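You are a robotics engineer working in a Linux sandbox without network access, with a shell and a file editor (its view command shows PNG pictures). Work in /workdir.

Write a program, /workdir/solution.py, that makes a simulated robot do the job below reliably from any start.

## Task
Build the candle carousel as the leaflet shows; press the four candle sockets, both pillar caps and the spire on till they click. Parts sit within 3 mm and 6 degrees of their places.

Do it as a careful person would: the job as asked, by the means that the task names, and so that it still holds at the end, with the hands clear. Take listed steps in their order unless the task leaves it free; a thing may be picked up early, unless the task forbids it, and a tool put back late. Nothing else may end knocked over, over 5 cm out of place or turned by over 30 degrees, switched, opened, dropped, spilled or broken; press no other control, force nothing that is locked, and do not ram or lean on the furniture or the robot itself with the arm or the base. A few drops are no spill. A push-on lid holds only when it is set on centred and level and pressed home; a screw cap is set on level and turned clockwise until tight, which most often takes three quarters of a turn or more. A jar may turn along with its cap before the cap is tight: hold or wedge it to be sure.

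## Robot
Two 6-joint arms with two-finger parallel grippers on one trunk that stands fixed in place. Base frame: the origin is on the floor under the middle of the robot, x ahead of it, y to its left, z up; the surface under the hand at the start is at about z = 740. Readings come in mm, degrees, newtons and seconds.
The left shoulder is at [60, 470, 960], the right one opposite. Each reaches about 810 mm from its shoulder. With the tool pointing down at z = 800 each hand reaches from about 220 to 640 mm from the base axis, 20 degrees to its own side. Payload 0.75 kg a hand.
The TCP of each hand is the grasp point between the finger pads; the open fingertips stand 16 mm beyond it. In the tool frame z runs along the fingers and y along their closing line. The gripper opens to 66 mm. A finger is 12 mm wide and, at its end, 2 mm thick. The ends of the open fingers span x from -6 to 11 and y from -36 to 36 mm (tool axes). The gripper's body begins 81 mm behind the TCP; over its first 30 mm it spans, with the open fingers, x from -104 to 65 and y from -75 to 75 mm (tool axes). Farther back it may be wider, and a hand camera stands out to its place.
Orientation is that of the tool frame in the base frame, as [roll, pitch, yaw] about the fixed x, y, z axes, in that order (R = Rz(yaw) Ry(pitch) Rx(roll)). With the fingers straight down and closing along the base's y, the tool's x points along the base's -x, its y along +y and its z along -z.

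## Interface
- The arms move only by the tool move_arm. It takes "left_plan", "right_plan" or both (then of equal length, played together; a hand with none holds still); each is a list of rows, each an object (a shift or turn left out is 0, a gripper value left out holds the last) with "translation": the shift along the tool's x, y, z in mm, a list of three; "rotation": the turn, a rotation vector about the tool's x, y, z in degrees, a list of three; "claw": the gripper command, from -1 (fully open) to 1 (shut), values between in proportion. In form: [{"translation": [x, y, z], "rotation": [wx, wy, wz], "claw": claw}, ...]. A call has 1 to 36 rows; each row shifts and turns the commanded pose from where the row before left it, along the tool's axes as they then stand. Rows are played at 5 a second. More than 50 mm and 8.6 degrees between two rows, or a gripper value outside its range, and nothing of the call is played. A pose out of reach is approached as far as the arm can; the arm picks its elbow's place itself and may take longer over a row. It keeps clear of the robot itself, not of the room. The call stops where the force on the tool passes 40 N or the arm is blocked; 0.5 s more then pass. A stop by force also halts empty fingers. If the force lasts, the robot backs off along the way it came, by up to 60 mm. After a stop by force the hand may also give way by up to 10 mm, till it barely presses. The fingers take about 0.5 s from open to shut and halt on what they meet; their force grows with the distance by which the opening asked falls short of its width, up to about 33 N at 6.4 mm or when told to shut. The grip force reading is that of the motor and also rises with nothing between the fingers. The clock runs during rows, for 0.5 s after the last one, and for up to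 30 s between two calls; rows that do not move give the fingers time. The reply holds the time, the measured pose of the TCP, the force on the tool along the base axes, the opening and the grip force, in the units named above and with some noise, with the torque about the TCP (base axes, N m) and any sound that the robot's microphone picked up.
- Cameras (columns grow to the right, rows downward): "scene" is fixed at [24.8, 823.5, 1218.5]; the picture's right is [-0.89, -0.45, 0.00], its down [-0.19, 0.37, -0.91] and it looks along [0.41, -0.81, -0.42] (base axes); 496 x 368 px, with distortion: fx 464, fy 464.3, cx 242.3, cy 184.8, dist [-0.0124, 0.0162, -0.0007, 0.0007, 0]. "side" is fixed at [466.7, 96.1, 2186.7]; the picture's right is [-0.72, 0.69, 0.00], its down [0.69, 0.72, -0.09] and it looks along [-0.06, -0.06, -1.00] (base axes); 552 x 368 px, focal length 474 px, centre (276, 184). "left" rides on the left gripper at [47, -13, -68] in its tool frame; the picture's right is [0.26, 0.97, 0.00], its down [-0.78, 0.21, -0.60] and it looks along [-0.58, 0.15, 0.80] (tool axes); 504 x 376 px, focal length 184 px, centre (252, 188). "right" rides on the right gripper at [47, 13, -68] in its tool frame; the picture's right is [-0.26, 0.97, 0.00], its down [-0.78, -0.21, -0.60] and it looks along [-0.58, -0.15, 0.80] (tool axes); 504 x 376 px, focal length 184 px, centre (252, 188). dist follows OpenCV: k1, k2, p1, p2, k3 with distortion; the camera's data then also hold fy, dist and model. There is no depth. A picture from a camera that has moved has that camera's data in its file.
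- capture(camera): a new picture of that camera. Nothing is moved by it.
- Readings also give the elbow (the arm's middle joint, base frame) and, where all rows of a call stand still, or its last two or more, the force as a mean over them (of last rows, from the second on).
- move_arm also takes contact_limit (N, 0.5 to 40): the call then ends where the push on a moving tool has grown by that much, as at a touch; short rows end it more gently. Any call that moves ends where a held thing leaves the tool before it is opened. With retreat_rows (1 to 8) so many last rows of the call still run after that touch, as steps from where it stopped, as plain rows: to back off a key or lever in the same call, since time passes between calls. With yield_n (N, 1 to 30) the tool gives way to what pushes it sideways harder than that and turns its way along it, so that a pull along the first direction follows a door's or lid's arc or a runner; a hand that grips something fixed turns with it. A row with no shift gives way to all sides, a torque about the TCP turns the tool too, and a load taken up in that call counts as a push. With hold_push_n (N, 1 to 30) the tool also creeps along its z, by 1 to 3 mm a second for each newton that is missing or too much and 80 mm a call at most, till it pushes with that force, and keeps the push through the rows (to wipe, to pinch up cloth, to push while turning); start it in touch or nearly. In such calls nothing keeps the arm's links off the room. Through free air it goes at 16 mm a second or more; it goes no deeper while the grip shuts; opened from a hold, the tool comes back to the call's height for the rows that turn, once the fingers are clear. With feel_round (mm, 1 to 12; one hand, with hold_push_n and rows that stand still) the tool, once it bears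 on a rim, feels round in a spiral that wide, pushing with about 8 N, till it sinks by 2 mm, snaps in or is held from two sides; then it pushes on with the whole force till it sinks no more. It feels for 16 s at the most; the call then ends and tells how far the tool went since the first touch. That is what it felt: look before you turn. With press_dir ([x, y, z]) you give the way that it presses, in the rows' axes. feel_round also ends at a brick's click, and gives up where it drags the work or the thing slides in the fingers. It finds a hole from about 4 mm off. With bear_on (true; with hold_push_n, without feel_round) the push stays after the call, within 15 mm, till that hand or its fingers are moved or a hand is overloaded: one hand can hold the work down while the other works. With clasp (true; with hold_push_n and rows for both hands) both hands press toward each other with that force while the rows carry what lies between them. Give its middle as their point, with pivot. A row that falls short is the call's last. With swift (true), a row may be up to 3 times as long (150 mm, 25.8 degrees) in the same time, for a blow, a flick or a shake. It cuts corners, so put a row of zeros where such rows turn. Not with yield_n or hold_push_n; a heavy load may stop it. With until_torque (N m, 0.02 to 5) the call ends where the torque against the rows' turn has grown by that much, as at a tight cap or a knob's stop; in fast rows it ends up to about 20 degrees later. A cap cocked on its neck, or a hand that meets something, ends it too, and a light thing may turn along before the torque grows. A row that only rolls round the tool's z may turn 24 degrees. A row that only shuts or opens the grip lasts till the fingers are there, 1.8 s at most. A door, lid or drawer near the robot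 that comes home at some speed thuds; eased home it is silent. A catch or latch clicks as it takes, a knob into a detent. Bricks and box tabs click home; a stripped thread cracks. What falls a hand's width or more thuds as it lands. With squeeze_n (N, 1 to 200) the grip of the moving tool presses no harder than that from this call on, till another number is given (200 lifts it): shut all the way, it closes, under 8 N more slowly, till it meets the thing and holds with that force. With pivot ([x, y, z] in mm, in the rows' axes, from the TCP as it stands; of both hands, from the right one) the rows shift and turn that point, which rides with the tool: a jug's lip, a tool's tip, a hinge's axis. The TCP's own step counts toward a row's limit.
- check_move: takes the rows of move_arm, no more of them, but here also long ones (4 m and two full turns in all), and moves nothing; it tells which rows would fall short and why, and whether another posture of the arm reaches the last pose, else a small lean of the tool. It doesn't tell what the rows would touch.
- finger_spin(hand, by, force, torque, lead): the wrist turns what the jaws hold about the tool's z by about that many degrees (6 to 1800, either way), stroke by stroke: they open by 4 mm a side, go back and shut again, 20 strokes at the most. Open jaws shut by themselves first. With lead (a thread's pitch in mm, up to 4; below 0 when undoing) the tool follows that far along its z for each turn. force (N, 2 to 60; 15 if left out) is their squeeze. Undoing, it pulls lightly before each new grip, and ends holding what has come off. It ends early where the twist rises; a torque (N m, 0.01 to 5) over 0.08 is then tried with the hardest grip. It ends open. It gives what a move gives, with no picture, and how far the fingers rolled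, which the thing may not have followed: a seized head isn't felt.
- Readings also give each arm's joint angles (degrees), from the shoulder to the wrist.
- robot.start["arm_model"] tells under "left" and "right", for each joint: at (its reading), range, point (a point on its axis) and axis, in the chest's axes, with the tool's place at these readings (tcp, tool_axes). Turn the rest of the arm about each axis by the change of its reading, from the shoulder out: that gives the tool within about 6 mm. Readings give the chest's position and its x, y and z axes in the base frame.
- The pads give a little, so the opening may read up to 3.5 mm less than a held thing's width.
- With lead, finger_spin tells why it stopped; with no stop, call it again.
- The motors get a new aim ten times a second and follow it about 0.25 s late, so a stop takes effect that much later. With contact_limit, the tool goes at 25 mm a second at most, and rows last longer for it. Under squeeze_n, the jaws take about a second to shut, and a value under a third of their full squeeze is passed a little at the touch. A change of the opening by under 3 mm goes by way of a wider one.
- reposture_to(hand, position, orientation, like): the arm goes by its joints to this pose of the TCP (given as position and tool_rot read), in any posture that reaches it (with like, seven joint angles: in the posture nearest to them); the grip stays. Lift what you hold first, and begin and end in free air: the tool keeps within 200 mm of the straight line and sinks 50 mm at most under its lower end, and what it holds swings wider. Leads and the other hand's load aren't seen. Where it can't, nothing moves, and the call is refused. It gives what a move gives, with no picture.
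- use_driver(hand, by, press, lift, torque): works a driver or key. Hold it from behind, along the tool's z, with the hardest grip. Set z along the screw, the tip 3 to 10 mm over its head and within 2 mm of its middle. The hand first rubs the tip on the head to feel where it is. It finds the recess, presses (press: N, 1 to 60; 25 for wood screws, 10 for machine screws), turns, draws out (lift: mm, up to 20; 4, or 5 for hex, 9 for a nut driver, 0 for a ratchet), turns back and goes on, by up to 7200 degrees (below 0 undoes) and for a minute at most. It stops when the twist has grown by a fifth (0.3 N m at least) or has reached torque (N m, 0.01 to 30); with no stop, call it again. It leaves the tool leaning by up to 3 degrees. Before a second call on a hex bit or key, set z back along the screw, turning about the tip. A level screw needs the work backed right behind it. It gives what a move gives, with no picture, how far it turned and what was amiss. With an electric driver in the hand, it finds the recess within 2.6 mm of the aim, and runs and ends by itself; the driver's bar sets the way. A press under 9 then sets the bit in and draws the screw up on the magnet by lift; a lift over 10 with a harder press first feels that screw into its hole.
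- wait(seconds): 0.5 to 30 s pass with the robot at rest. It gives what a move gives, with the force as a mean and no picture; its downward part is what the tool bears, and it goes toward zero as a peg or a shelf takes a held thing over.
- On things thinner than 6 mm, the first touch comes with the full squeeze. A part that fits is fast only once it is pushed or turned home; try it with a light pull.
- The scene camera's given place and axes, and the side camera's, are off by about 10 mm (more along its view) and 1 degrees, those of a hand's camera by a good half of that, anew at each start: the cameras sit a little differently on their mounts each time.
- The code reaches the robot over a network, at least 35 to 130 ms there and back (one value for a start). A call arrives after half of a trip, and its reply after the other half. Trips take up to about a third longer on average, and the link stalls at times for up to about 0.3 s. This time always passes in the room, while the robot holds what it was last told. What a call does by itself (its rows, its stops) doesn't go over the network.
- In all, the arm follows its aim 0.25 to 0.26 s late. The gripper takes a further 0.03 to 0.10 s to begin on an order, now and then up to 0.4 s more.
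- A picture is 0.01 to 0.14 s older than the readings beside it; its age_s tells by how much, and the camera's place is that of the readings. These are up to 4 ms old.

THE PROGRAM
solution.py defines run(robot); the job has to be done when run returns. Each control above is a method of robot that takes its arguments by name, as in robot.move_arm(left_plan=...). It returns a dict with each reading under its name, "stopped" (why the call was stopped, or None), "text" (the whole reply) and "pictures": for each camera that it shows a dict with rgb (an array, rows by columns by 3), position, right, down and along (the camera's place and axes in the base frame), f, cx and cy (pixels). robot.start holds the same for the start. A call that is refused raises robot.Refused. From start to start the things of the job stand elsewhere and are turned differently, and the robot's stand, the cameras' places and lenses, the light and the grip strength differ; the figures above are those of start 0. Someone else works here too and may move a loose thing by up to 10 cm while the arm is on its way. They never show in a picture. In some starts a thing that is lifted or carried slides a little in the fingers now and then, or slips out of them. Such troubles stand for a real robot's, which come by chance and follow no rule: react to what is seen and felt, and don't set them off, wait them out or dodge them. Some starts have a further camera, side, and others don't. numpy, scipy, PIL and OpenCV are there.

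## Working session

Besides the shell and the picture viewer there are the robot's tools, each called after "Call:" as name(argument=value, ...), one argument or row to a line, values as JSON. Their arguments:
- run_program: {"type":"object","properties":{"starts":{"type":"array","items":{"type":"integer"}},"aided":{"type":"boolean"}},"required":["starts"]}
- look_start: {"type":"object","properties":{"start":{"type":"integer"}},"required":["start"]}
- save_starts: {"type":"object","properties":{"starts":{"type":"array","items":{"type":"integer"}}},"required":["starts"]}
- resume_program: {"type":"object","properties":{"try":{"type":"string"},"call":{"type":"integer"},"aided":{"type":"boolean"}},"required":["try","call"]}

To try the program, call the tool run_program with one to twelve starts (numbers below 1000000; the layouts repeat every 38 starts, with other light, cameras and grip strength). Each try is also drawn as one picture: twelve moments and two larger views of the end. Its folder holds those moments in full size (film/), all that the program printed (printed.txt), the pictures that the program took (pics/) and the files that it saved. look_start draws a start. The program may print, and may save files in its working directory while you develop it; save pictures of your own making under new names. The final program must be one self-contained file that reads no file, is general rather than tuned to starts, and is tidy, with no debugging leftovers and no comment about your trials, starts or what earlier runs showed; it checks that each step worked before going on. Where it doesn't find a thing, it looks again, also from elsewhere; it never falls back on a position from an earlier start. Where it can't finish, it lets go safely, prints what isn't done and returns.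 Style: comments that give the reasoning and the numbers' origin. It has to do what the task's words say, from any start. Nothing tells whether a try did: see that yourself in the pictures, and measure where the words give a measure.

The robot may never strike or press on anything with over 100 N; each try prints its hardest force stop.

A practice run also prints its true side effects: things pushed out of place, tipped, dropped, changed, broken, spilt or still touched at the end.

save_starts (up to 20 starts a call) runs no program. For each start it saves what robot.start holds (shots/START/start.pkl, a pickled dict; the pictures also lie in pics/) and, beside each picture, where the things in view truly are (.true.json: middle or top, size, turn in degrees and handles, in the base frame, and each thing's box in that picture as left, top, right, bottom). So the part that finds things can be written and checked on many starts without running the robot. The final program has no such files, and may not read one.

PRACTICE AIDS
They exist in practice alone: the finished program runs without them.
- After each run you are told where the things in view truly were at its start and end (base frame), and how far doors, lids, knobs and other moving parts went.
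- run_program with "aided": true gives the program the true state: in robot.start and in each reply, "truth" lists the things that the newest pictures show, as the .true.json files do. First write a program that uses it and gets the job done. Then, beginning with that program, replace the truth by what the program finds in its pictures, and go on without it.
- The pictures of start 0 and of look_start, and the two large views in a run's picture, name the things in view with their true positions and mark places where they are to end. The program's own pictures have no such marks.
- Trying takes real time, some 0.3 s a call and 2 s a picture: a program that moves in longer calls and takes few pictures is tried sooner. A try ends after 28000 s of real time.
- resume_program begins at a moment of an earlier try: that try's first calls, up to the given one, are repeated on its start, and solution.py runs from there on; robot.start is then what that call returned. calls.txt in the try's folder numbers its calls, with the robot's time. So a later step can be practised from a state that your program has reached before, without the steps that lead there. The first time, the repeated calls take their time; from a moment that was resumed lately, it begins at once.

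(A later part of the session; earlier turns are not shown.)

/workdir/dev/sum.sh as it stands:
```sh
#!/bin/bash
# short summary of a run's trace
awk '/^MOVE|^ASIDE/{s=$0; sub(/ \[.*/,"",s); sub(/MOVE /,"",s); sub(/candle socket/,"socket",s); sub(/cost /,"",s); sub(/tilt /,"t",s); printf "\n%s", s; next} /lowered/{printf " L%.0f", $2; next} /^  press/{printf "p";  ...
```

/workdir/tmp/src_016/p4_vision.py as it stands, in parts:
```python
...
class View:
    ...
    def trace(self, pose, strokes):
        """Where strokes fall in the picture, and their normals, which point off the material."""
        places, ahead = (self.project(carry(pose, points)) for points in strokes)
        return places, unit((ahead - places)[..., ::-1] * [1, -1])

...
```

```bash
cd /workdir && for r in 119 118 140 123; do echo "== $r"; dev/sum.sh 017_start$r | cut -c1-170 | grep -v "^candle \|^pillar \|^bar\|^cap\|^fan" | head -42; done; sed -n 110,125p src/p1_geometry.py
```

```text
== 119

  !#23 STATION [543.5 68.3 740.0] [444.0 -4.0 740.0] -84.60
ASIDE cross bar right 1.78 L-0 L8
  !#28 DRAWN [444.0 -6.1 739.2] -84.67
socket left 4.75 t36.. s L5 snappp. #36 [-0.0 0.0 0.1] 0.37 z [750 776 tilt 0
socket left 3.48 t22.. L4pppp snappp. #44 [0.1 -0.1 0.5] 1.67 z [750 776 tilt 0
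socket left 3.28 t12. s L4pp snappp. #50 [-0.1 0.0 0.3] 0.43 z [750 776 tilt 0
socket left 2.95 t0. snap L8p. #56 [0.1 0.1 0.2] 0.20 z [750 776 tilt 0
bush right 2.03 t12. s L9. #62 [0.1 0.0 0 0.08 z [748 768 tilt 0
turntable right 1.17 t22. L10. #68 [0.1 0.0 -0.1] 0.26 z [757 948 tilt 0
tree left 3.84 t40. L10. #74 [0.2 1.3 -1.5] 4.12 z [770 831 tilt 19
tree right 4.04 t40. L7. #80 [-0.2 -0.1 0.4] 0.47 z [774 826 tilt 0
tree right 4.72 t43. L9. #86 [-0.1 -1.1 0.9] 1.70 z [774 826 tilt 0
cross bar right 6.52 t22. L35.. L18. #144 [0.3 0.0 0.1] 0.47 z [875 885 tilt 0
spire right 3.11 t36.. snap L8p. #172 [-0.3 0.2 0.1] 0.99
== 118

  !#25 STATION [391.4 29.3 740.0] [391.4 29.3 740.0] 90.91
socket left 3.39 t22.. L-1. s L5pppppppp..pppppppp.ppppppp snapp. #45 [0.4 -1.2 0.4] 3.90 z [750 776 tilt 0
socket left 3.06 t12. snap L7p. #51 [-0.4 0.4 0.9] 2.97 z [750 776 tilt 0
socket left 2.90 t0. s snap L8p. #57 [-0.2 0.2 0.6] 2.15 z [750 777 tilt 2
socket left 2.98 t0. s snap L8p. #63 [-0.1 -0.1 0.3] 0.25 z [750 776 tilt 0
bush right 2.40 t30.. L10. #71 [0.6 0.1 0.1] 0.37 z [748 768 tilt 0
turntable right 1.22 t22. L-1.. L11. #81 [-0.2 0.3 -0.2] 0.27 z [757 948 tilt 0
tree left 4.13 t40. L7. #87 [-0.1 0.2 0.3] 0.22 z [774 826 tilt 0
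tree right 4.44 t43. L12.. #95 [-0.8 4.4 -8 4.58 False  z [771 831 tilt 15
  !#95 TROUBLE the tree is not where it was
  !#99 TURN 148.32 2.50 left 12
  !#101 TURN 26.49 0.61 left 3
tree left 7.17 t43
  !#105 TROUBLE the tree is not where it was
tree left 11.45 t55.. L7. #117 [0.2 -0.2 -0.1] 0.80 z [774 826 tilt 0
tree left 4.71 t43. L11.. #125 [3.2 3.7 -1.9] 6.99 False  z [772 830 tilt 13
  !#125 TROUBLE the tree is not where it was
  !#129 TROUBLE a tree is out of reach
  !#129 TROUBLE a tree is out of reach
  !#129 TROUBLE a tree is out of reach
== 140

  !#24 STATION [555.0 -67.8 740.0] [364.0 -68.0 740.0] -90.27
ASIDE tree right 1.88 L-1
ASIDE spire right 1.96 L3
ASIDE pillar cap left 2.14 L2 L7
  !#33 DRAWN [362.1 -66.6 740.3] -93.67
socket right 2.38 t22. snap L8p. #39 [-0.3 -0.2 0.3] 2.23 z [750 776 tilt 0
socket left 3.23 t22. L5p snappp. #45 [-0.0 -0.0 -0.1] 0.09 z [750 776 tilt 0
socket left 2.48 t12. s snap L9p. #51 [-0.1 0.1 -0 0.49 z [750 776 tilt 0
socket left 2.40 t12. s L6 snappp. #57 [-0.0 0.2 0.7] 3.14 z [750 778 tilt 3
bush right 1.74 t12. L11. #63 [0.4 0.0 -0.2] 0.65 z [748 768 tilt 0
turntable right 1.02 t22. L11. #69 [0.0 0.3 -0.2] 0.10 z [757 948 tilt 0
tree right 4.64 t43. L10.. #77 [5.1 -2.7 -4.7] 2.54 False  z [770 831 tilt 20
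  !#77 TROUBLE the tree is not where it was
  !#81 TURN -114.09 0.93 right 11
tree right 8.09 t40
  !#84 TROUBLE the tree is not where it was
tree right 9.08 t40
  !#89 TROUBLE the tree cannot be taken as planned
tree right 5.77 t30 L-1
tree right 4.16 t40. L8.. #99 [-0.7 0.3 0.8] 8.73 False  z [772 829 tilt 10
  !#99 TROUBLE the tree is not where it was
== 123

  !#23 STATION [480.1 -5.3 740.0] [444.0 -4.0 740.0] -87.27 L7
  !#26 DRAWN [448.4 -6.1 740.2] -87.97
socket left 5.17 t36.... s L6 snapp
  !#36 TROUBLE the left arm did not get there: it fell short..
  !#42 TROUBLE the base is not where it was. pop.. s L5p snappp. #52 [-0.3 0.0 0.4] 0.88 z [750 776 tilt 0
socket left 3.36 t22.. s L3p snappp. #60 [-0.0 -0.0 0.2] 0.35 z [750 776 tilt 0
socket left 3.25 t12.. s L3ppp snappp. #68 [-0.1 0.1 0.6] 2.38 z [750 777 tilt 2
socket left 2.65 t0. s snap L8p. #74 [0.0 0.0 0.4] 0.61 z [750 777 tilt 1
bush right 3.31 t22. s L10. #80 [-0.0 -0.3 0.1] 0.05 z [748 768 tilt 0
turntable right 1.18 t22. L12. #86 [0.6 0.4 -0.3] 0.14 z [757 948 tilt 0
tree left 4.01 t40. L8. #92 [0.1 0.4 0.5] 0.31 z [774 826 tilt 0
tree right 4.33 t40. L7. #98 [-0.5 -0.4 0.4] 1.13 z [774 826 tilt 0
tree right 4.97 t43. L10. #104 [-0.2 -1.0 0.6] 0.84 z [774 826 tilt 0
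cross bar left 3.85 t22.. L36. L17. #156 [0.3 -0.0 -0.3] 1.28 z [875 885 tilt 0
spire right 3.00 t30.. snap L8p. #184 [-0.5 0.2 0.3] 1.05
# ---------------------------------------------------------------------------
# Kinematics. The link lengths are those of robot.start["arm_model"].
# ---------------------------------------------------------------------------
SIDES = {"left": 1, "right": -1}
UPPER_ARM = np.array([59.55, 0.0, 300.0])
FOREARM = 300.0
HAND_LENGTH = 199.7
JOINT_AXES = (2, 1, 1, 2, 1, 2)
# Narrower than the joints' ranges: the waist keeps the forearm off the trunk, and the elbow
# and the wrist's pitch avoid the stretched positions, where the robot tracks a pose poorly.
JOINT_LOW = np.array([-75, -50, 28, -160, 13, -165]) * DEG
JOINT_HIGH = np.array([75, 69.5, 160, 160, 121, 165]) * DEG


def shoulder(side):
    return np.array([60.0, 470.0 * SIDES[side], 960.0])
```

```bash
cd /workdir && grep -n "TREE\|SOCKET" src/p3_shapes.py | head -20; sed -n '/^TREE = /,+6p;/^SOCKET = /,+4p;/^TURNTABLE = /,+8p;/^BUSH = /,+3p' src/p3_shapes.py; cat dev/trace.py
```

```text
124:SOCKET_HOLES = carry(turn(2, 45 * DEG), ring(80.6, 18, 4))
126:TREE_HOLES = ring(31.2, 23, 3)
129:             holes=[(*p, 6.15) for p in SOCKET_HOLES] + [(*p, 9.1) for p in PILLAR_HOLES] + [(0, 0, 18, 11.15)],
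131:SOCKET = Shape("candle socket", ["brass"],
135:TREE = Shape("tree", ["green"], [(0, 0), (7.85, 0), (7.85, 11.4), (12.8, 11.4), (12.8, 19.3), (10.35, 22.1),
141:                   (1, 191), (0, 191)], holes=[(*p, 9.1) for p in TREE_HOLES], symmetry=2 * np.pi / 3)
151:LOOSE_PARTS = {FAN: 1, BAR: 1, TREE: 3, CAP: 2, SPIRE: 1, BUSH: 1}
155:                  for shape, y, z in ((CANDLE, 28, 4), (SOCKET, -28, 10))],
SOCKET = Shape("candle socket", ["brass"],
               [(0, 0), (5, 0), (5, 8), (12, 8), (14, 9.9), (9, 9.9), (9, 26), (0, 26)], holes=[(0, 0, 26, 7.7)])
CANDLE = Shape("candle", ["red"], [(0, 0), (5.4, 0), (6.4, 1), (6.4, 60.4), (0.7, 68), (0.6, 73), (0, 73)])
BUSH = Shape("bush", ["white"], [(0, 0), (9.2, 0), (10, 0.8), (10, 20), (0, 20)], holes=[(0, 0, 18.9, 4.2)])
BUSH = Shape("bush", ["white"], [(0, 0), (9.2, 0), (10, 0.8), (10, 20), (0, 20)], holes=[(0, 0, 18.9, 4.2)])
TREE = Shape("tree", ["green"], [(0, 0), (7.85, 0), (7.85, 11.4), (12.8, 11.4), (12.8, 19.3), (10.35, 22.1),
TREE = Shape("tree", ["green"], [(0, 0), (7.85, 0), (7.85, 11.4), (12.8, 11.4), (12.8, 19.3), (10.35, 22.1),
TREE = Shape("tree", ["green"], [(0, 0), (7.85, 0), (7.85, 11.4), (12.8, 11.4), (12.8, 19.3), (10.35, 22.1),
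                                 (10.35, 31), (7.7, 33.8), (7.7, 38.4), (0, 52)])
                                 (10.35, 31), (7.7, 33.8), (7.7, 38.4), (0, 52)])
PILLAR = Shape("pillar", ["wood"],
PILLAR = Shape("pillar", ["wood"],
               [(0, 0), (6.9, 0), (7.9, 1), (7.9, 128), (3.9, 128), (3.9, 146.2), (2.1, 148), (0, 148)])
TURNTABLE = Shape("turntable", ["wood", "brass"],
TURNTABLE = Shape("turntable", ["wood", "brass"],
                  [(0, 0), (4, 0), (4, 14.6), (46, 14.6), (46, 23), (4, 23), (4, 151), (2.15, 151), (2.15, 189),
                  [(0, 0), (4, 0), (4, 14.6), (46, 14.6), (46, 23), (4, 23), (4, 151), (2.15, 151), (2.15, 189),
                   (1, 191), (0, 191)], holes=[(*p, 9.1) for p in TREE_HOLES], symmetry=2 * np.pi / 3)
                   (1, 191), (0, 191)], holes=[(*p, 9.1) for p in TREE_HOLES], symmetry=2 * np.pi / 3)
BAR = Shape("cross bar", ["dark"], plates=[board(170, 21.5, 10, 3)], symmetry=np.pi,
            holes=[(-72, 0, 10, 5.4), (0, 0, 10, 6.05), (72, 0, 10, 5.4)])
CAP = Shape("pillar cap", ["red"], [(0, 0), (9.85, 0), (9.85, 11.4), (8.5, 15.6), (4.3, 19.3), (0, 20.3)])
FAN = Shape("fan", ["wood", "dark"], [(0, 0), (11.9, 0), (11.9, 32), (0, 32)], fan_blades(),
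            holes=[(0, 0, 32, 2.3)], symmetry=np.pi / 4)
SPIRE = Shape("spire", ["brass"], [(0, 0), (6.9, 0), (6.9, 12.3), (0, 30)])
import pickle, time, traceback
_T = open("trace.txt", "w"); _L = open("log.pkl", "wb"); _N = [0]; _TRUTH = [[]]; _LAST = [None]
def _fmt(a):
    if isinstance(a, np.ndarray): return "[" + " ".join("%.1f" % x for x in a.ravel()) + "]"
    if isinstance(a, (float, np.floating)): return "%.2f" % a
    return str(a)
def TRACE(*a):
    _T.write(" ".join(_fmt(x) for x in a) + "\n"); _T.flush()
def SNAP(b, arm, reply):
    p = reply["pictures"][arm.side]; _TRUTH[0] = reply.get("truth") or []
    TRACE("  #%d" % _N[0], arm.side); _N[0] += 1
    pickle.dump(dict(h=arm.side, cam={k: p[k] for k in ("f", "cx", "cy")}, reading={a.side: a.reading for a in b.arms},
        w={a.side: a.opening for a in b.arms}, errors={a.side: a.errors for a in b.arms}, truth=reply.get("truth"),
        grip={a.side: a.held and (b.things.index(a.held), a.grip) for a in b.arms},
        support=[b.things.index(t.support) if t.support in b.things else None for t in b.things], t=_LAST[0]["clock"],
        things=[(t.shape.name, t.pose) for t in b.things]), _L); _L.flush()

def TRUTH(part):
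    c = [t for t in _TRUTH[0] if part.shape.name in t["name"]]
    if not c: return ""
    t = min(c, key=lambda t: np.abs(part.middle - t["centre"]).sum())
    return "truth %s z %s tilt %s" % (t["centre"][:2], t["foot_top_z"], t["tilt"])
cv2.setNumThreads(1)
```

```bash
cd /workdir && awk '/^MOVE/{n++} n==1' runs/017_start118/trace.txt | grep -v "^  #\|carrier" | cut -c1-150 | sed -n '14,80p'
```

```text
   gauge 0.40 [78.5 96.4] off [-0.0 1.3 12.5] lean 3.17 [0.7 0.7 -0.2 0.0 -3.6 -1.7]
   gauge 0.42 [78.3 96.4] off [-0.9 1.6 13.8] lean 0.62 [0.0 -0.1 -0.0 -0.7 0.1 -0.4]
    inch left want [0.9 -1.6 -0.8] step [3.0 -3.6 4.1] miss [-0.8 0.3 -1.2]
    inch left want [-0.8 0.3 -1.2] step [-0.7 0.9 3.6] miss [-0.7 0.1 -0.9]
    inch left want [-0.7 0.1 -0.9] step [0.1 -0.1 0.5] miss [-0.7 0.1 -0.9]
    inch left want [-0.7 0.1 -0.9] step [0.0 0.0 0.0] miss [-0.6 0.0 -0.9]
    inch left want [-0.6 0.0 -0.9] step [-0.0 0.0 -0.2] miss [-0.5 0.1 -0.8]
    inch left want [-0.8 0.6 -1.7] step [-0.2 0.3 1.7] miss [-0.3 -0.1 -0.9]
    inch left want [-0.3 -0.1 -2.6] step [-0.1 0.2 -5.5] miss [-0.4 -0.1 -2.5]
    inch left want [-0.4 -0.1 -4.2] step [1.3 -1.6 -5.2] miss [-1.1 0.5 0.2]
    inch left want [-1.1 0.5 -1.7] step [-1.1 0.8 5.4] miss [-1.5 0.9 -1.9]
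    inch left want [-1.5 0.9 -3.6] step [-0.5 0.1 0.8] miss [-1.3 0.7 -3.5]
  lowered -0.65 of 8 [1.3 -0.7 0.6] False 4.70
   gauge 0.41 [78.4 96.7] off [-1.9 0.8 13.4] lean 1.22 [0.1 0.1 -0.1 0.4 0.1 -0.2]
    inch left want [1.9 -0.8 -0.4] step [5.9 -1.3 4.6] miss [-0.3 1.3 -1.2]
    inch left want [-0.3 1.3 -1.2] step [-0.9 0.9 4.2] miss [0.1 1.0 -0.4]
    inch left want [0.1 1.0 -0.4] step [0.2 -0.1 -0.1] miss [0.2 0.9 -0.2]
    inch left want [0.2 0.9 -0.2] step [0.2 -0.0 -0.0] miss [0.2 0.6 -0.1]
    inch left want [-0.4 1.2 -1.7] step [-0.7 0.4 2.6] miss [-0.4 0.5 -1.7]
    inch left want [-0.4 0.5 -3.4] step [-0.5 -0.1 -5.8] miss [0.7 -0.5 -0.2]
    inch left want [0.7 -0.5 -1.9] step [1.5 -1.1 -5.6] miss [-0.3 0.7 -1.5]
    inch left want [-0.3 0.7 -3.2] step [0.6 -0.4 -2.3] miss [-0.1 0.5 -1.2]
    inch left want [-0.1 0.5 -2.9] step [0.0 -0.1 -1.6] miss [-0.4 1.0 -1.7]
    inch left want [-0.4 1.0 -3.4] step [-1.1 1.4 2.7] miss [-0.5 1.1 -2.9]
  stir [0.5 -1.1 -2.1]
  stirred [-2.1 2.4 -5.1]
    inch left want [2.1 -2.4 -1.7] step [1.5 -2.1 -5.0] miss [-0.7 1.3 -1.7]
    inch left want [-0.7 1.3 -3.4] step [-0.5 0.5 7.1] miss [-0.5 0.7 -3.6]
    inch left want [-0.5 0.7 -5.3] step [-0.4 0.6 -4.1] miss [-0.5 0.7 -5.3]
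  lowered 4.99 of 8 [0.5 -0.7 -5.0] False 0.64
  press 0 [0.5 -0.7 -5.2] False 5.20
  press 1 [-0.5 0.5 -5.5] False 5.70
  press 2 [-1.0 1.0 -5.9] False 8.33
  press 3 [-1.5 1.6 -7.0] False 12.91
  press 4 [-1.8 1.4 -8.0] False 16.92
  press 5 [-1.2 1.4 -9.3] False 18.25
  press 6 [-0.9 1.0 -9.7] False 23.59
  press 7 [-1.1 1.1 -9.8] False 24.11
   gauge 0.44 [83.0 96.6] off [-0.0 -0.5 2.0] lean 8.26 None
  travel left [380.0 470.0 1000.0] gap 18.27 miss [0.3 -0.7 0.1 -0.2 0.0 0.4]
  viewpoint right 1.88 180.67 0.00
  travel right [405.6 -100.6 826.9] gap 33.16 miss [-1.8 -1.2 -0.2 -0.2 0.3 0.1]
   gauge 0.29 [90.8 97.9] off [-0.2 -0.7 2.4] lean 7.75 None
  travel right [380.0 -470.0 1000.0] gap 36.21 miss [-0.1 0.3 -0.1 0.1 0.2 0.1]
  travel left [447.0 -24.6 806.8] gap 21.95 miss [0.5 -0.3 1.1 0.0 -0.2 -0.2]
   measure candle socket 0.47 [1.1 -0.2 -1.6] 0.85
   measure candle socket 0.48 [0.1 -0.1 -0.1] 0.86
    inch left want [0.6 0.4 -4.0] step [0.7 0.0 -4.4] miss [0.1 0.1 0.4]
  shut 16.60 moved [0.2 -0.9 -0.4]
  press 0 [0.7 -1.2 -7.4] False 6.67
  press 1 [0.7 -1.1 -7.5] False 10.99
  press 2 [0.9 -1.0 -7.6] False 14.09
  press 3 [0.8 -0.8 -7.7] False 16.96
  press 4 [0.3 0.1 -8.1] False 19.57
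  press 5 [-0.4 1.1 -8.8] False 21.88
  press 6 [-1.2 2.8 -10.9] False 24.33
  press 7 [-1.3 2.7 -11.0] False 26.16
   gauge 0.54 [88.6 93.6] off [0.3 -1.5 1.2] lean 7.43 None
  travel left [447.9 -23.5 805.4] gap 16.38 miss [0.6 -0.8 1.8 -0.2 0.0 0.2]
   measure candle socket 0.51 [-0.3 -0.2 -0.0] 0.84
   measure candle socket 0.51 [0.0 -0.0 -0.0] 0.85
    inch left want [-0.7 -0.5 -3.3] step [-2.3 -2.5 -3.8] miss [-0.8 -0.3 -0.1]
    inch left want [-0.8 -0.3 -0.1] step [-1.6 1.3 3.3] miss [-0.5 0.3 -0.1]
  shut 16.60 moved [-1.0 -0.4 -1.9]
  press 0 [-0.8 -2.4 -6.9] False 7.08
  press 1 [-0.8 -2.2 -7.0] False 12.00
  press 2 [-1.5 -0.6 -7.2] False 14.56
```

```bash
cd /workdir && cat > tmp/pr.py <<'E'
import sys,glob,re,numpy as np
# per click part: press sequence in (outward, sideways, down) rel. to the shoulder direction
for f in sorted(glob.glob(f'/workdir/runs/{sys.argv[1]}/trace.txt')):
    out=None
    for l in open(f):
        B=[np.array(b.split(),float) for b in re.findall(r'\[([-\d. ]+)\]',l)]
        if l.startswith('MOVE'):
            m=re.match(r'MOVE (.*) (left|right) cost \S+ tilt (\S+)',l); name,side=m.group(1),m.group(2)
            u=B[-1][:2]-[60,470 if side=='left' else -470]; R=np.hypot(*u); u/=R; v=np.array([-u[1],u[0]])
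            out=f"{f.split('/')[-2][9:]} {side[0]} R{R:.0f} t{m.group(3)}:" if sys.argv[2] in name else None; n=0
        if out and l.startswith(('  lowered','  press','  stirred')):
            p=B[0]; out+=f" {l.split()[0][0]}({p[:2]@u:.1f},{p[:2]@v:.1f},{-p[2]:.1f}){'*' if 'True' in l else ''}"; n+=l.startswith('  press')
        if out and l.startswith('PLACED'):
            if n>=int(sys.argv[3]): print(out)
            out=None
E
python tmp/pr.py "017*" socket 4
```

```text
118 l R631 t22: l(1.4,0.6,-0.6) s(-3.2,-0.2,5.1) l(0.9,-0.0,5.0) p(0.9,-0.0,5.2) p(-0.7,-0.1,5.5) p(-1.4,-0.2,5.9) p(-2.2,-0.2,7.0) p(-2.2,-0.6,8.0) p(-1.8,-0.1,9.3) p(-1.3,-0.1,9.7) p(-1.5,-0.2,9.8) p(1.4,-0.2,7.4) p(1.3,-0.1,7.5) p(1.3,0.1,7.6) p(1.1,0.1,7.7) p(0.1,0.3,8.1) p(-1.1,0.4,8.8) p(-2.9,0.8,10.9) p(-2.9,0.6,11.0) p(1.4,-2.1,6.9) p(1.2,-2.0,7.0) p(-0.5,-1.6,7.2) p(-1.5,-1.6,7.5) p(-2.6,-1.1,7.6) p(-2.6,-1.0,7.7) p(-2.5,-1.1,7.8) p(-2.1,-1.2,9.1)*
119 l R631 t22: l(3.4,-0.4,3.5) p(2.8,-0.6,4.2) p(-2.5,0.1,5.8) p(-2.1,0.2,7.0) p(-1.3,0.5,8.3) p(-1.0,0.4,11.1)* p(-0.6,0.2,11.7)*
119 l R600 t12: s(2.0,-0.1,3.8) l(2.0,-0.1,3.8) p(3.3,-0.3,4.6) p(2.6,-0.3,7.4) p(0.0,0.0,9.6)* p(-0.4,0.1,9.8)*
123 l R694 t36: s(-1.7,-0.4,4.0) l(-1.8,-0.4,5.6) p(-2.7,-0.5,7.7)* s(-0.5,0.6,4.9) l(2.5,0.4,4.8) p(2.0,0.4,5.1) p(1.7,0.5,7.7)* p(-0.5,0.5,8.4)*
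123 l R598 t12: s(1.9,0.3,3.4) l(1.9,0.3,3.4) p(1.6,0.5,4.9) p(1.4,0.4,5.7) p(0.7,0.5,6.8) p(0.1,0.5,7.8)* p(-0.6,0.4,8.3)*
125 l R654 t30: s(-0.5,-0.6,4.0) l(1.4,-0.3,4.2) p(2.0,-0.3,4.4) p(1.8,-0.3,5.2) p(-0.2,-0.5,7.6) p(-0.7,-0.3,8.4)* p(-0.7,-0.2,8.5)*
125 l R496 t0: s(1.9,-0.1,2.7) l(2.1,-0.1,2.9) p(1.6,0.1,4.3) p(1.4,0.1,4.3) p(0.1,-0.3,4.5) p(-2.2,-0.2,7.6)* p(-2.1,-0.3,7.7)*
129 l R629 t22: s(-1.9,-1.6,2.7) l(1.2,-0.6,1.7) p(1.9,-0.6,2.4) p(1.9,-0.6,2.8) p(0.2,-0.6,5.3) p(-1.8,-0.3,7.5) p(-2.0,-0.4,7.6) p(-1.8,-0.3,7.8) p(-2.1,-0.2,10.7)* p(-1.8,-0.1,10.8)*
130 l R648 t30: s(4.0,0.3,4.3) l(3.9,0.3,4.2) p(1.2,0.4,4.3) p(0.0,0.4,4.5) p(-0.9,0.3,4.9) p(-0.9,0.4,5.4) p(-2.0,0.2,7.6) p(-1.9,0.1,7.7) p(-1.4,0.4,8.4)* p(-1.4,0.4,8.6)*
134 l R568 t12: s(1.5,-0.3,3.7) l(3.1,-0.4,4.9) p(2.5,-0.4,5.0) p(2.1,-0.4,6.4) p(0.5,-0.2,7.1) p(-2.0,0.3,8.9)* p(-2.0,0.3,9.0)*
138 l R647 t22: s(-0.0,-0.2,4.1) l(-0.0,-0.2,4.1) p(-0.7,-0.3,4.2) p(-0.5,-0.2,4.3) p(-0.7,-0.3,6.2) p(-0.7,-0.3,8.2)* p(-0.9,-0.2,8.4)*
138 l R565 t12: s(1.1,0.3,3.1) l(1.1,0.3,3.1) p(0.6,0.3,3.5) p(0.6,0.3,3.7) p(0.6,0.4,4.6) p(-0.3,0.3,8.2)* p(-0.3,0.4,8.2)*
144 l R543 t0: s(-2.6,0.5,3.9) l(2.4,0.3,5.9) p(1.7,0.2,6.7) p(1.6,0.2,7.1) p(-0.5,0.5,9.3)* p(-1.2,0.3,10.4)*
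150 l R667 t30: l(3.9,0.1,4.6) p(3.1,0.1,4.6) p(0.8,0.2,4.6) p(-1.5,-0.2,5.8) p(-2.4,-0.1,7.6) p(-2.3,-0.1,7.9) p(-1.5,-0.1,9.0)* p(-1.0,-0.1,9.6)*
```

```bash
cd /workdir && cp -r src tmp/src_017 && cat tmp/g1.py | head -40; cat dev/lab.py | head -50
```

```text
import sys,re; sys.path.insert(0,'/workdir/dev')
from lab import *
DEPTH={SOCKET:8,BUSH:10,TURNTABLE:11,TREE:4.6,PILLAR:13,CANDLE:15,BAR:18,CAP:8,FAN:40,SPIRE:8}
def pairs(run):
    """(pic index of first view, part name, seat mouth, what followed)"""
    out=[]; n=None
    for l in open(f'/workdir/runs/{run}/trace.txt'):
        B=re.findall(r'\[([-\d. ]+)\]',l)
        if l.startswith('MOVE'): name=re.match(r'MOVE (.*) (left|right)',l).group(1); mouth=np.array(B[-1].split(),float); mv=len(out)
        if l.startswith('  #'): n=int(l.split()[0][1:])
        if l.startswith('   gauge'): out.append([n-1,name,mouth,None,mv])
        if l.startswith('  lowered') and out: out[-1][3]=float(l.split()[1])
    return out
def scene(e):
    T=things_of(e); base=T[0]; base.pose=on_table(base.pose)
    held=[T[g[0]] for g in e['grip'].values() if g]
    def put(shape,hosts,local):
        s=Seat(hosts,local,DEPTH[shape]); c=[t for t in T if t.shape is shape and t not in held and norm(origin(t.pose)-s.home)<16]
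        if c: t=c[0]; t.pose=standing(s.home,yaw_of(t.pose) if s.yaw is None else s.yaw); t.seat=s; t.support=hosts[0] if len(hosts)==1 else base
        return c[:1]
    so=sum((put(SOCKET,[base],h) for h in SOCKET_HOLES),[]); bu=put(BUSH,[base],18*UP); tt=bu and put(TURNTABLE,bu,20*UP)
    pi=sum((put(PILLAR,[base],h) for h in PILLAR_HOLES),[])
    for s in so: put(CANDLE,[s],26*UP)
    for p in pi: put(CAP,[p],148*UP)
    if len(pi)==2: put(BAR,pi,148*UP)
    if tt:
        for h in TREE_HOLES: put(TREE,tt,h)
        put(FAN,tt,191*UP)
    return T,held
def seat_for(T,shape,mouth):
    B=lambda s:[t for t in T if t.shape is s and t.seat]
    o={SOCKET:[(T[:1],h) for h in SOCKET_HOLES],BUSH:[(T[:1],18*UP)],TURNTABLE:[(B(BUSH),20*UP)],TREE:[(B(TURNTABLE),h) for h in TREE_HOLES],PILLAR:[(T[:1],h) for h in PILLAR_HOLES],
       CANDLE:[([s],26*UP) for s in B(SOCKET)],BAR:[(B(PILLAR),148*UP)],CAP:[([s],148*UP) for s in B(PILLAR)],FAN:[(B(TURNTABLE),191*UP)],SPIRE:[(B(FAN),40*UP)]}[shape]
    return min((Seat(h,l,DEPTH[shape]) for h,l in o),key=lambda s:norm(s.mouth-mouth))
def gauge(T,part,seat,V):
    base=T[0]
    c0=fit({base:(base.pose,18*UP,[4,4,2,.3*DEG,.3*DEG,2*DEG])},V,T,(6,4,2),(1.5,.25),whole=True)[0]
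    m0=seat.mouth
    pinched=np.array(HANDLING[part.shape].pinches[0]); expected=part.pose
    sc=search(part,V,T,np.r_[[3]*3,[4*DEG]*3],pivot=pinched)
"""offline helpers: from lab import *"""
import os; os.environ['OMP_NUM_THREADS']='1'; os.environ['OPENBLAS_NUM_THREADS']='1'
import glob,pickle,sys,time
for _f in sorted(glob.glob('/workdir/src/p*.py')): exec(compile(open(_f).read(),_f,'exec'))
np.set_printoptions(precision=2,suppress=True,linewidth=200)
def TRACE(*a): print(*[('%.2f'%x if isinstance(x,float) else x) for x in a])
class FA:
    def __init__(s,side,errors=None): s.side=side; s.errors=np.zeros(12) if errors is None else errors; s.reading=np.array([0,0,90,0,90,0.])*DEG; s.opening=66; s.held=None; s.grip=None
    q=Arm.q; pose=Arm.pose; mirrored=Arm.mirrored
    clicked=False
    def read(s,r): Arm.read(s,r)
def arms0():
    return {'left':FA('left',np.r_[np.array([-0.551,0.133,0.039,0.532,-1.469,0.675])*DEG,-4.4,1.15,1.0,0,0,0]),
            'right':FA('right',np.r_[np.array([0.122,-0.026,0.591,-0.53,-0.914,1.23])*DEG,-.87,2.64,.73,np.array([-.52,-.36,.06])*DEG])}
def view_of(e,arms):
    for s,a in arms.items():
        if 'reading' in e: a.reading=e['reading'][s]; a.opening=e['w'][s]
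        elif 'q' in e: a.reading=e['q'][s]-arms0()[s].errors[:6]; a.opening=e['w'][s]
        else: a.read(e['last'])
    return View(arms[e['h']],e['pics'][e['h']],list(arms.values()))
def draw(view,things,others=None,size=480,around=None,half=None,text=''):
    P=[view.outline(t,others if others is not None else things) for t in things]
    U=[view.trace(t.pose,p[0])[0] for t,p in zip(things,P)]
    if around is None:
        u=U[0] if len(U[0]) else np.array([[0,0],[504,376]]); c=(u.min(0)+u.max(0))/2; h=half or np.ptp(u,axis=0).max()/2*1.15+6
    else: c=view.project(np.array(around,float)) if len(around)==3 else np.array(around,float); h=half
    s=size/(2*h); A=np.array([[-s,0,size/2+s*c[0]],[0,-s,size/2+s*c[1]]])
    im=cv2.warpAffine((255*(view.rgb[...,::-1]/255)**.75).astype(np.uint8),A,(size,size),flags=cv2.INTER_CUBIC)
    for k,u in enumerate(U):
        for x in u@A[:,:2].T+A[:,2]: cv2.circle(im,(int(x[0]*4),int(x[1]*4)),4,[(255,255,0),(255,0,255),(0,255,0),(255,80,0)][k%4],-1,cv2.LINE_AA,2)
    cv2.putText(im,text,(4,14),0,.45,(0,0,255)); return im
def sheet(ims,cols,out='/workdir/tmp/a.png'):
    ims=list(ims)
    while len(ims)%cols: ims.append(ims[0]*0)
    cv2.imwrite(out,np.vstack([np.hstack(ims[k:k+cols]) for k in range(0,len(ims),cols)]))
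def fitshape(make,x0,groups,sig=3.,vd=(.4,.12),iters=4,reach=2,verbose=True):
    """groups: list of (thing, views, doubt6[, others]); returns params (last = edge bias px is printed only)"""
    x=np.array(x0,float); n=len(x); init=[g[0].pose.copy() for g in groups]
    for it in range(iters):
        sh=make(*x); alt=[make(*(x+.25*e)) for e in np.eye(n)]
        H=np.diag(np.r_[np.ones(n)/np.square(sig),1e6]); g=H@np.r_[x0-x,0]; R=[]
        for (t,V,d,*O),p0 in zip(groups,init):
            O=O[0] if O else []
            t.shape=sh
            for v in V: v.recalibrate()
            fit({t:(p0,0*UP,d)},V,O,(reach+1,reach),vd); rows=[];res=[];W=[]
            for k,v in enumerate(V):
                s,w,_=v.outline(t,O,1.5)
                if len(w)<3: continue
                u,nn=v.trace(t.pose,s); off,cl=v.nearest_edges(u,nn,reach); J=np.zeros((len(u),n+7+6*len(V)))
```

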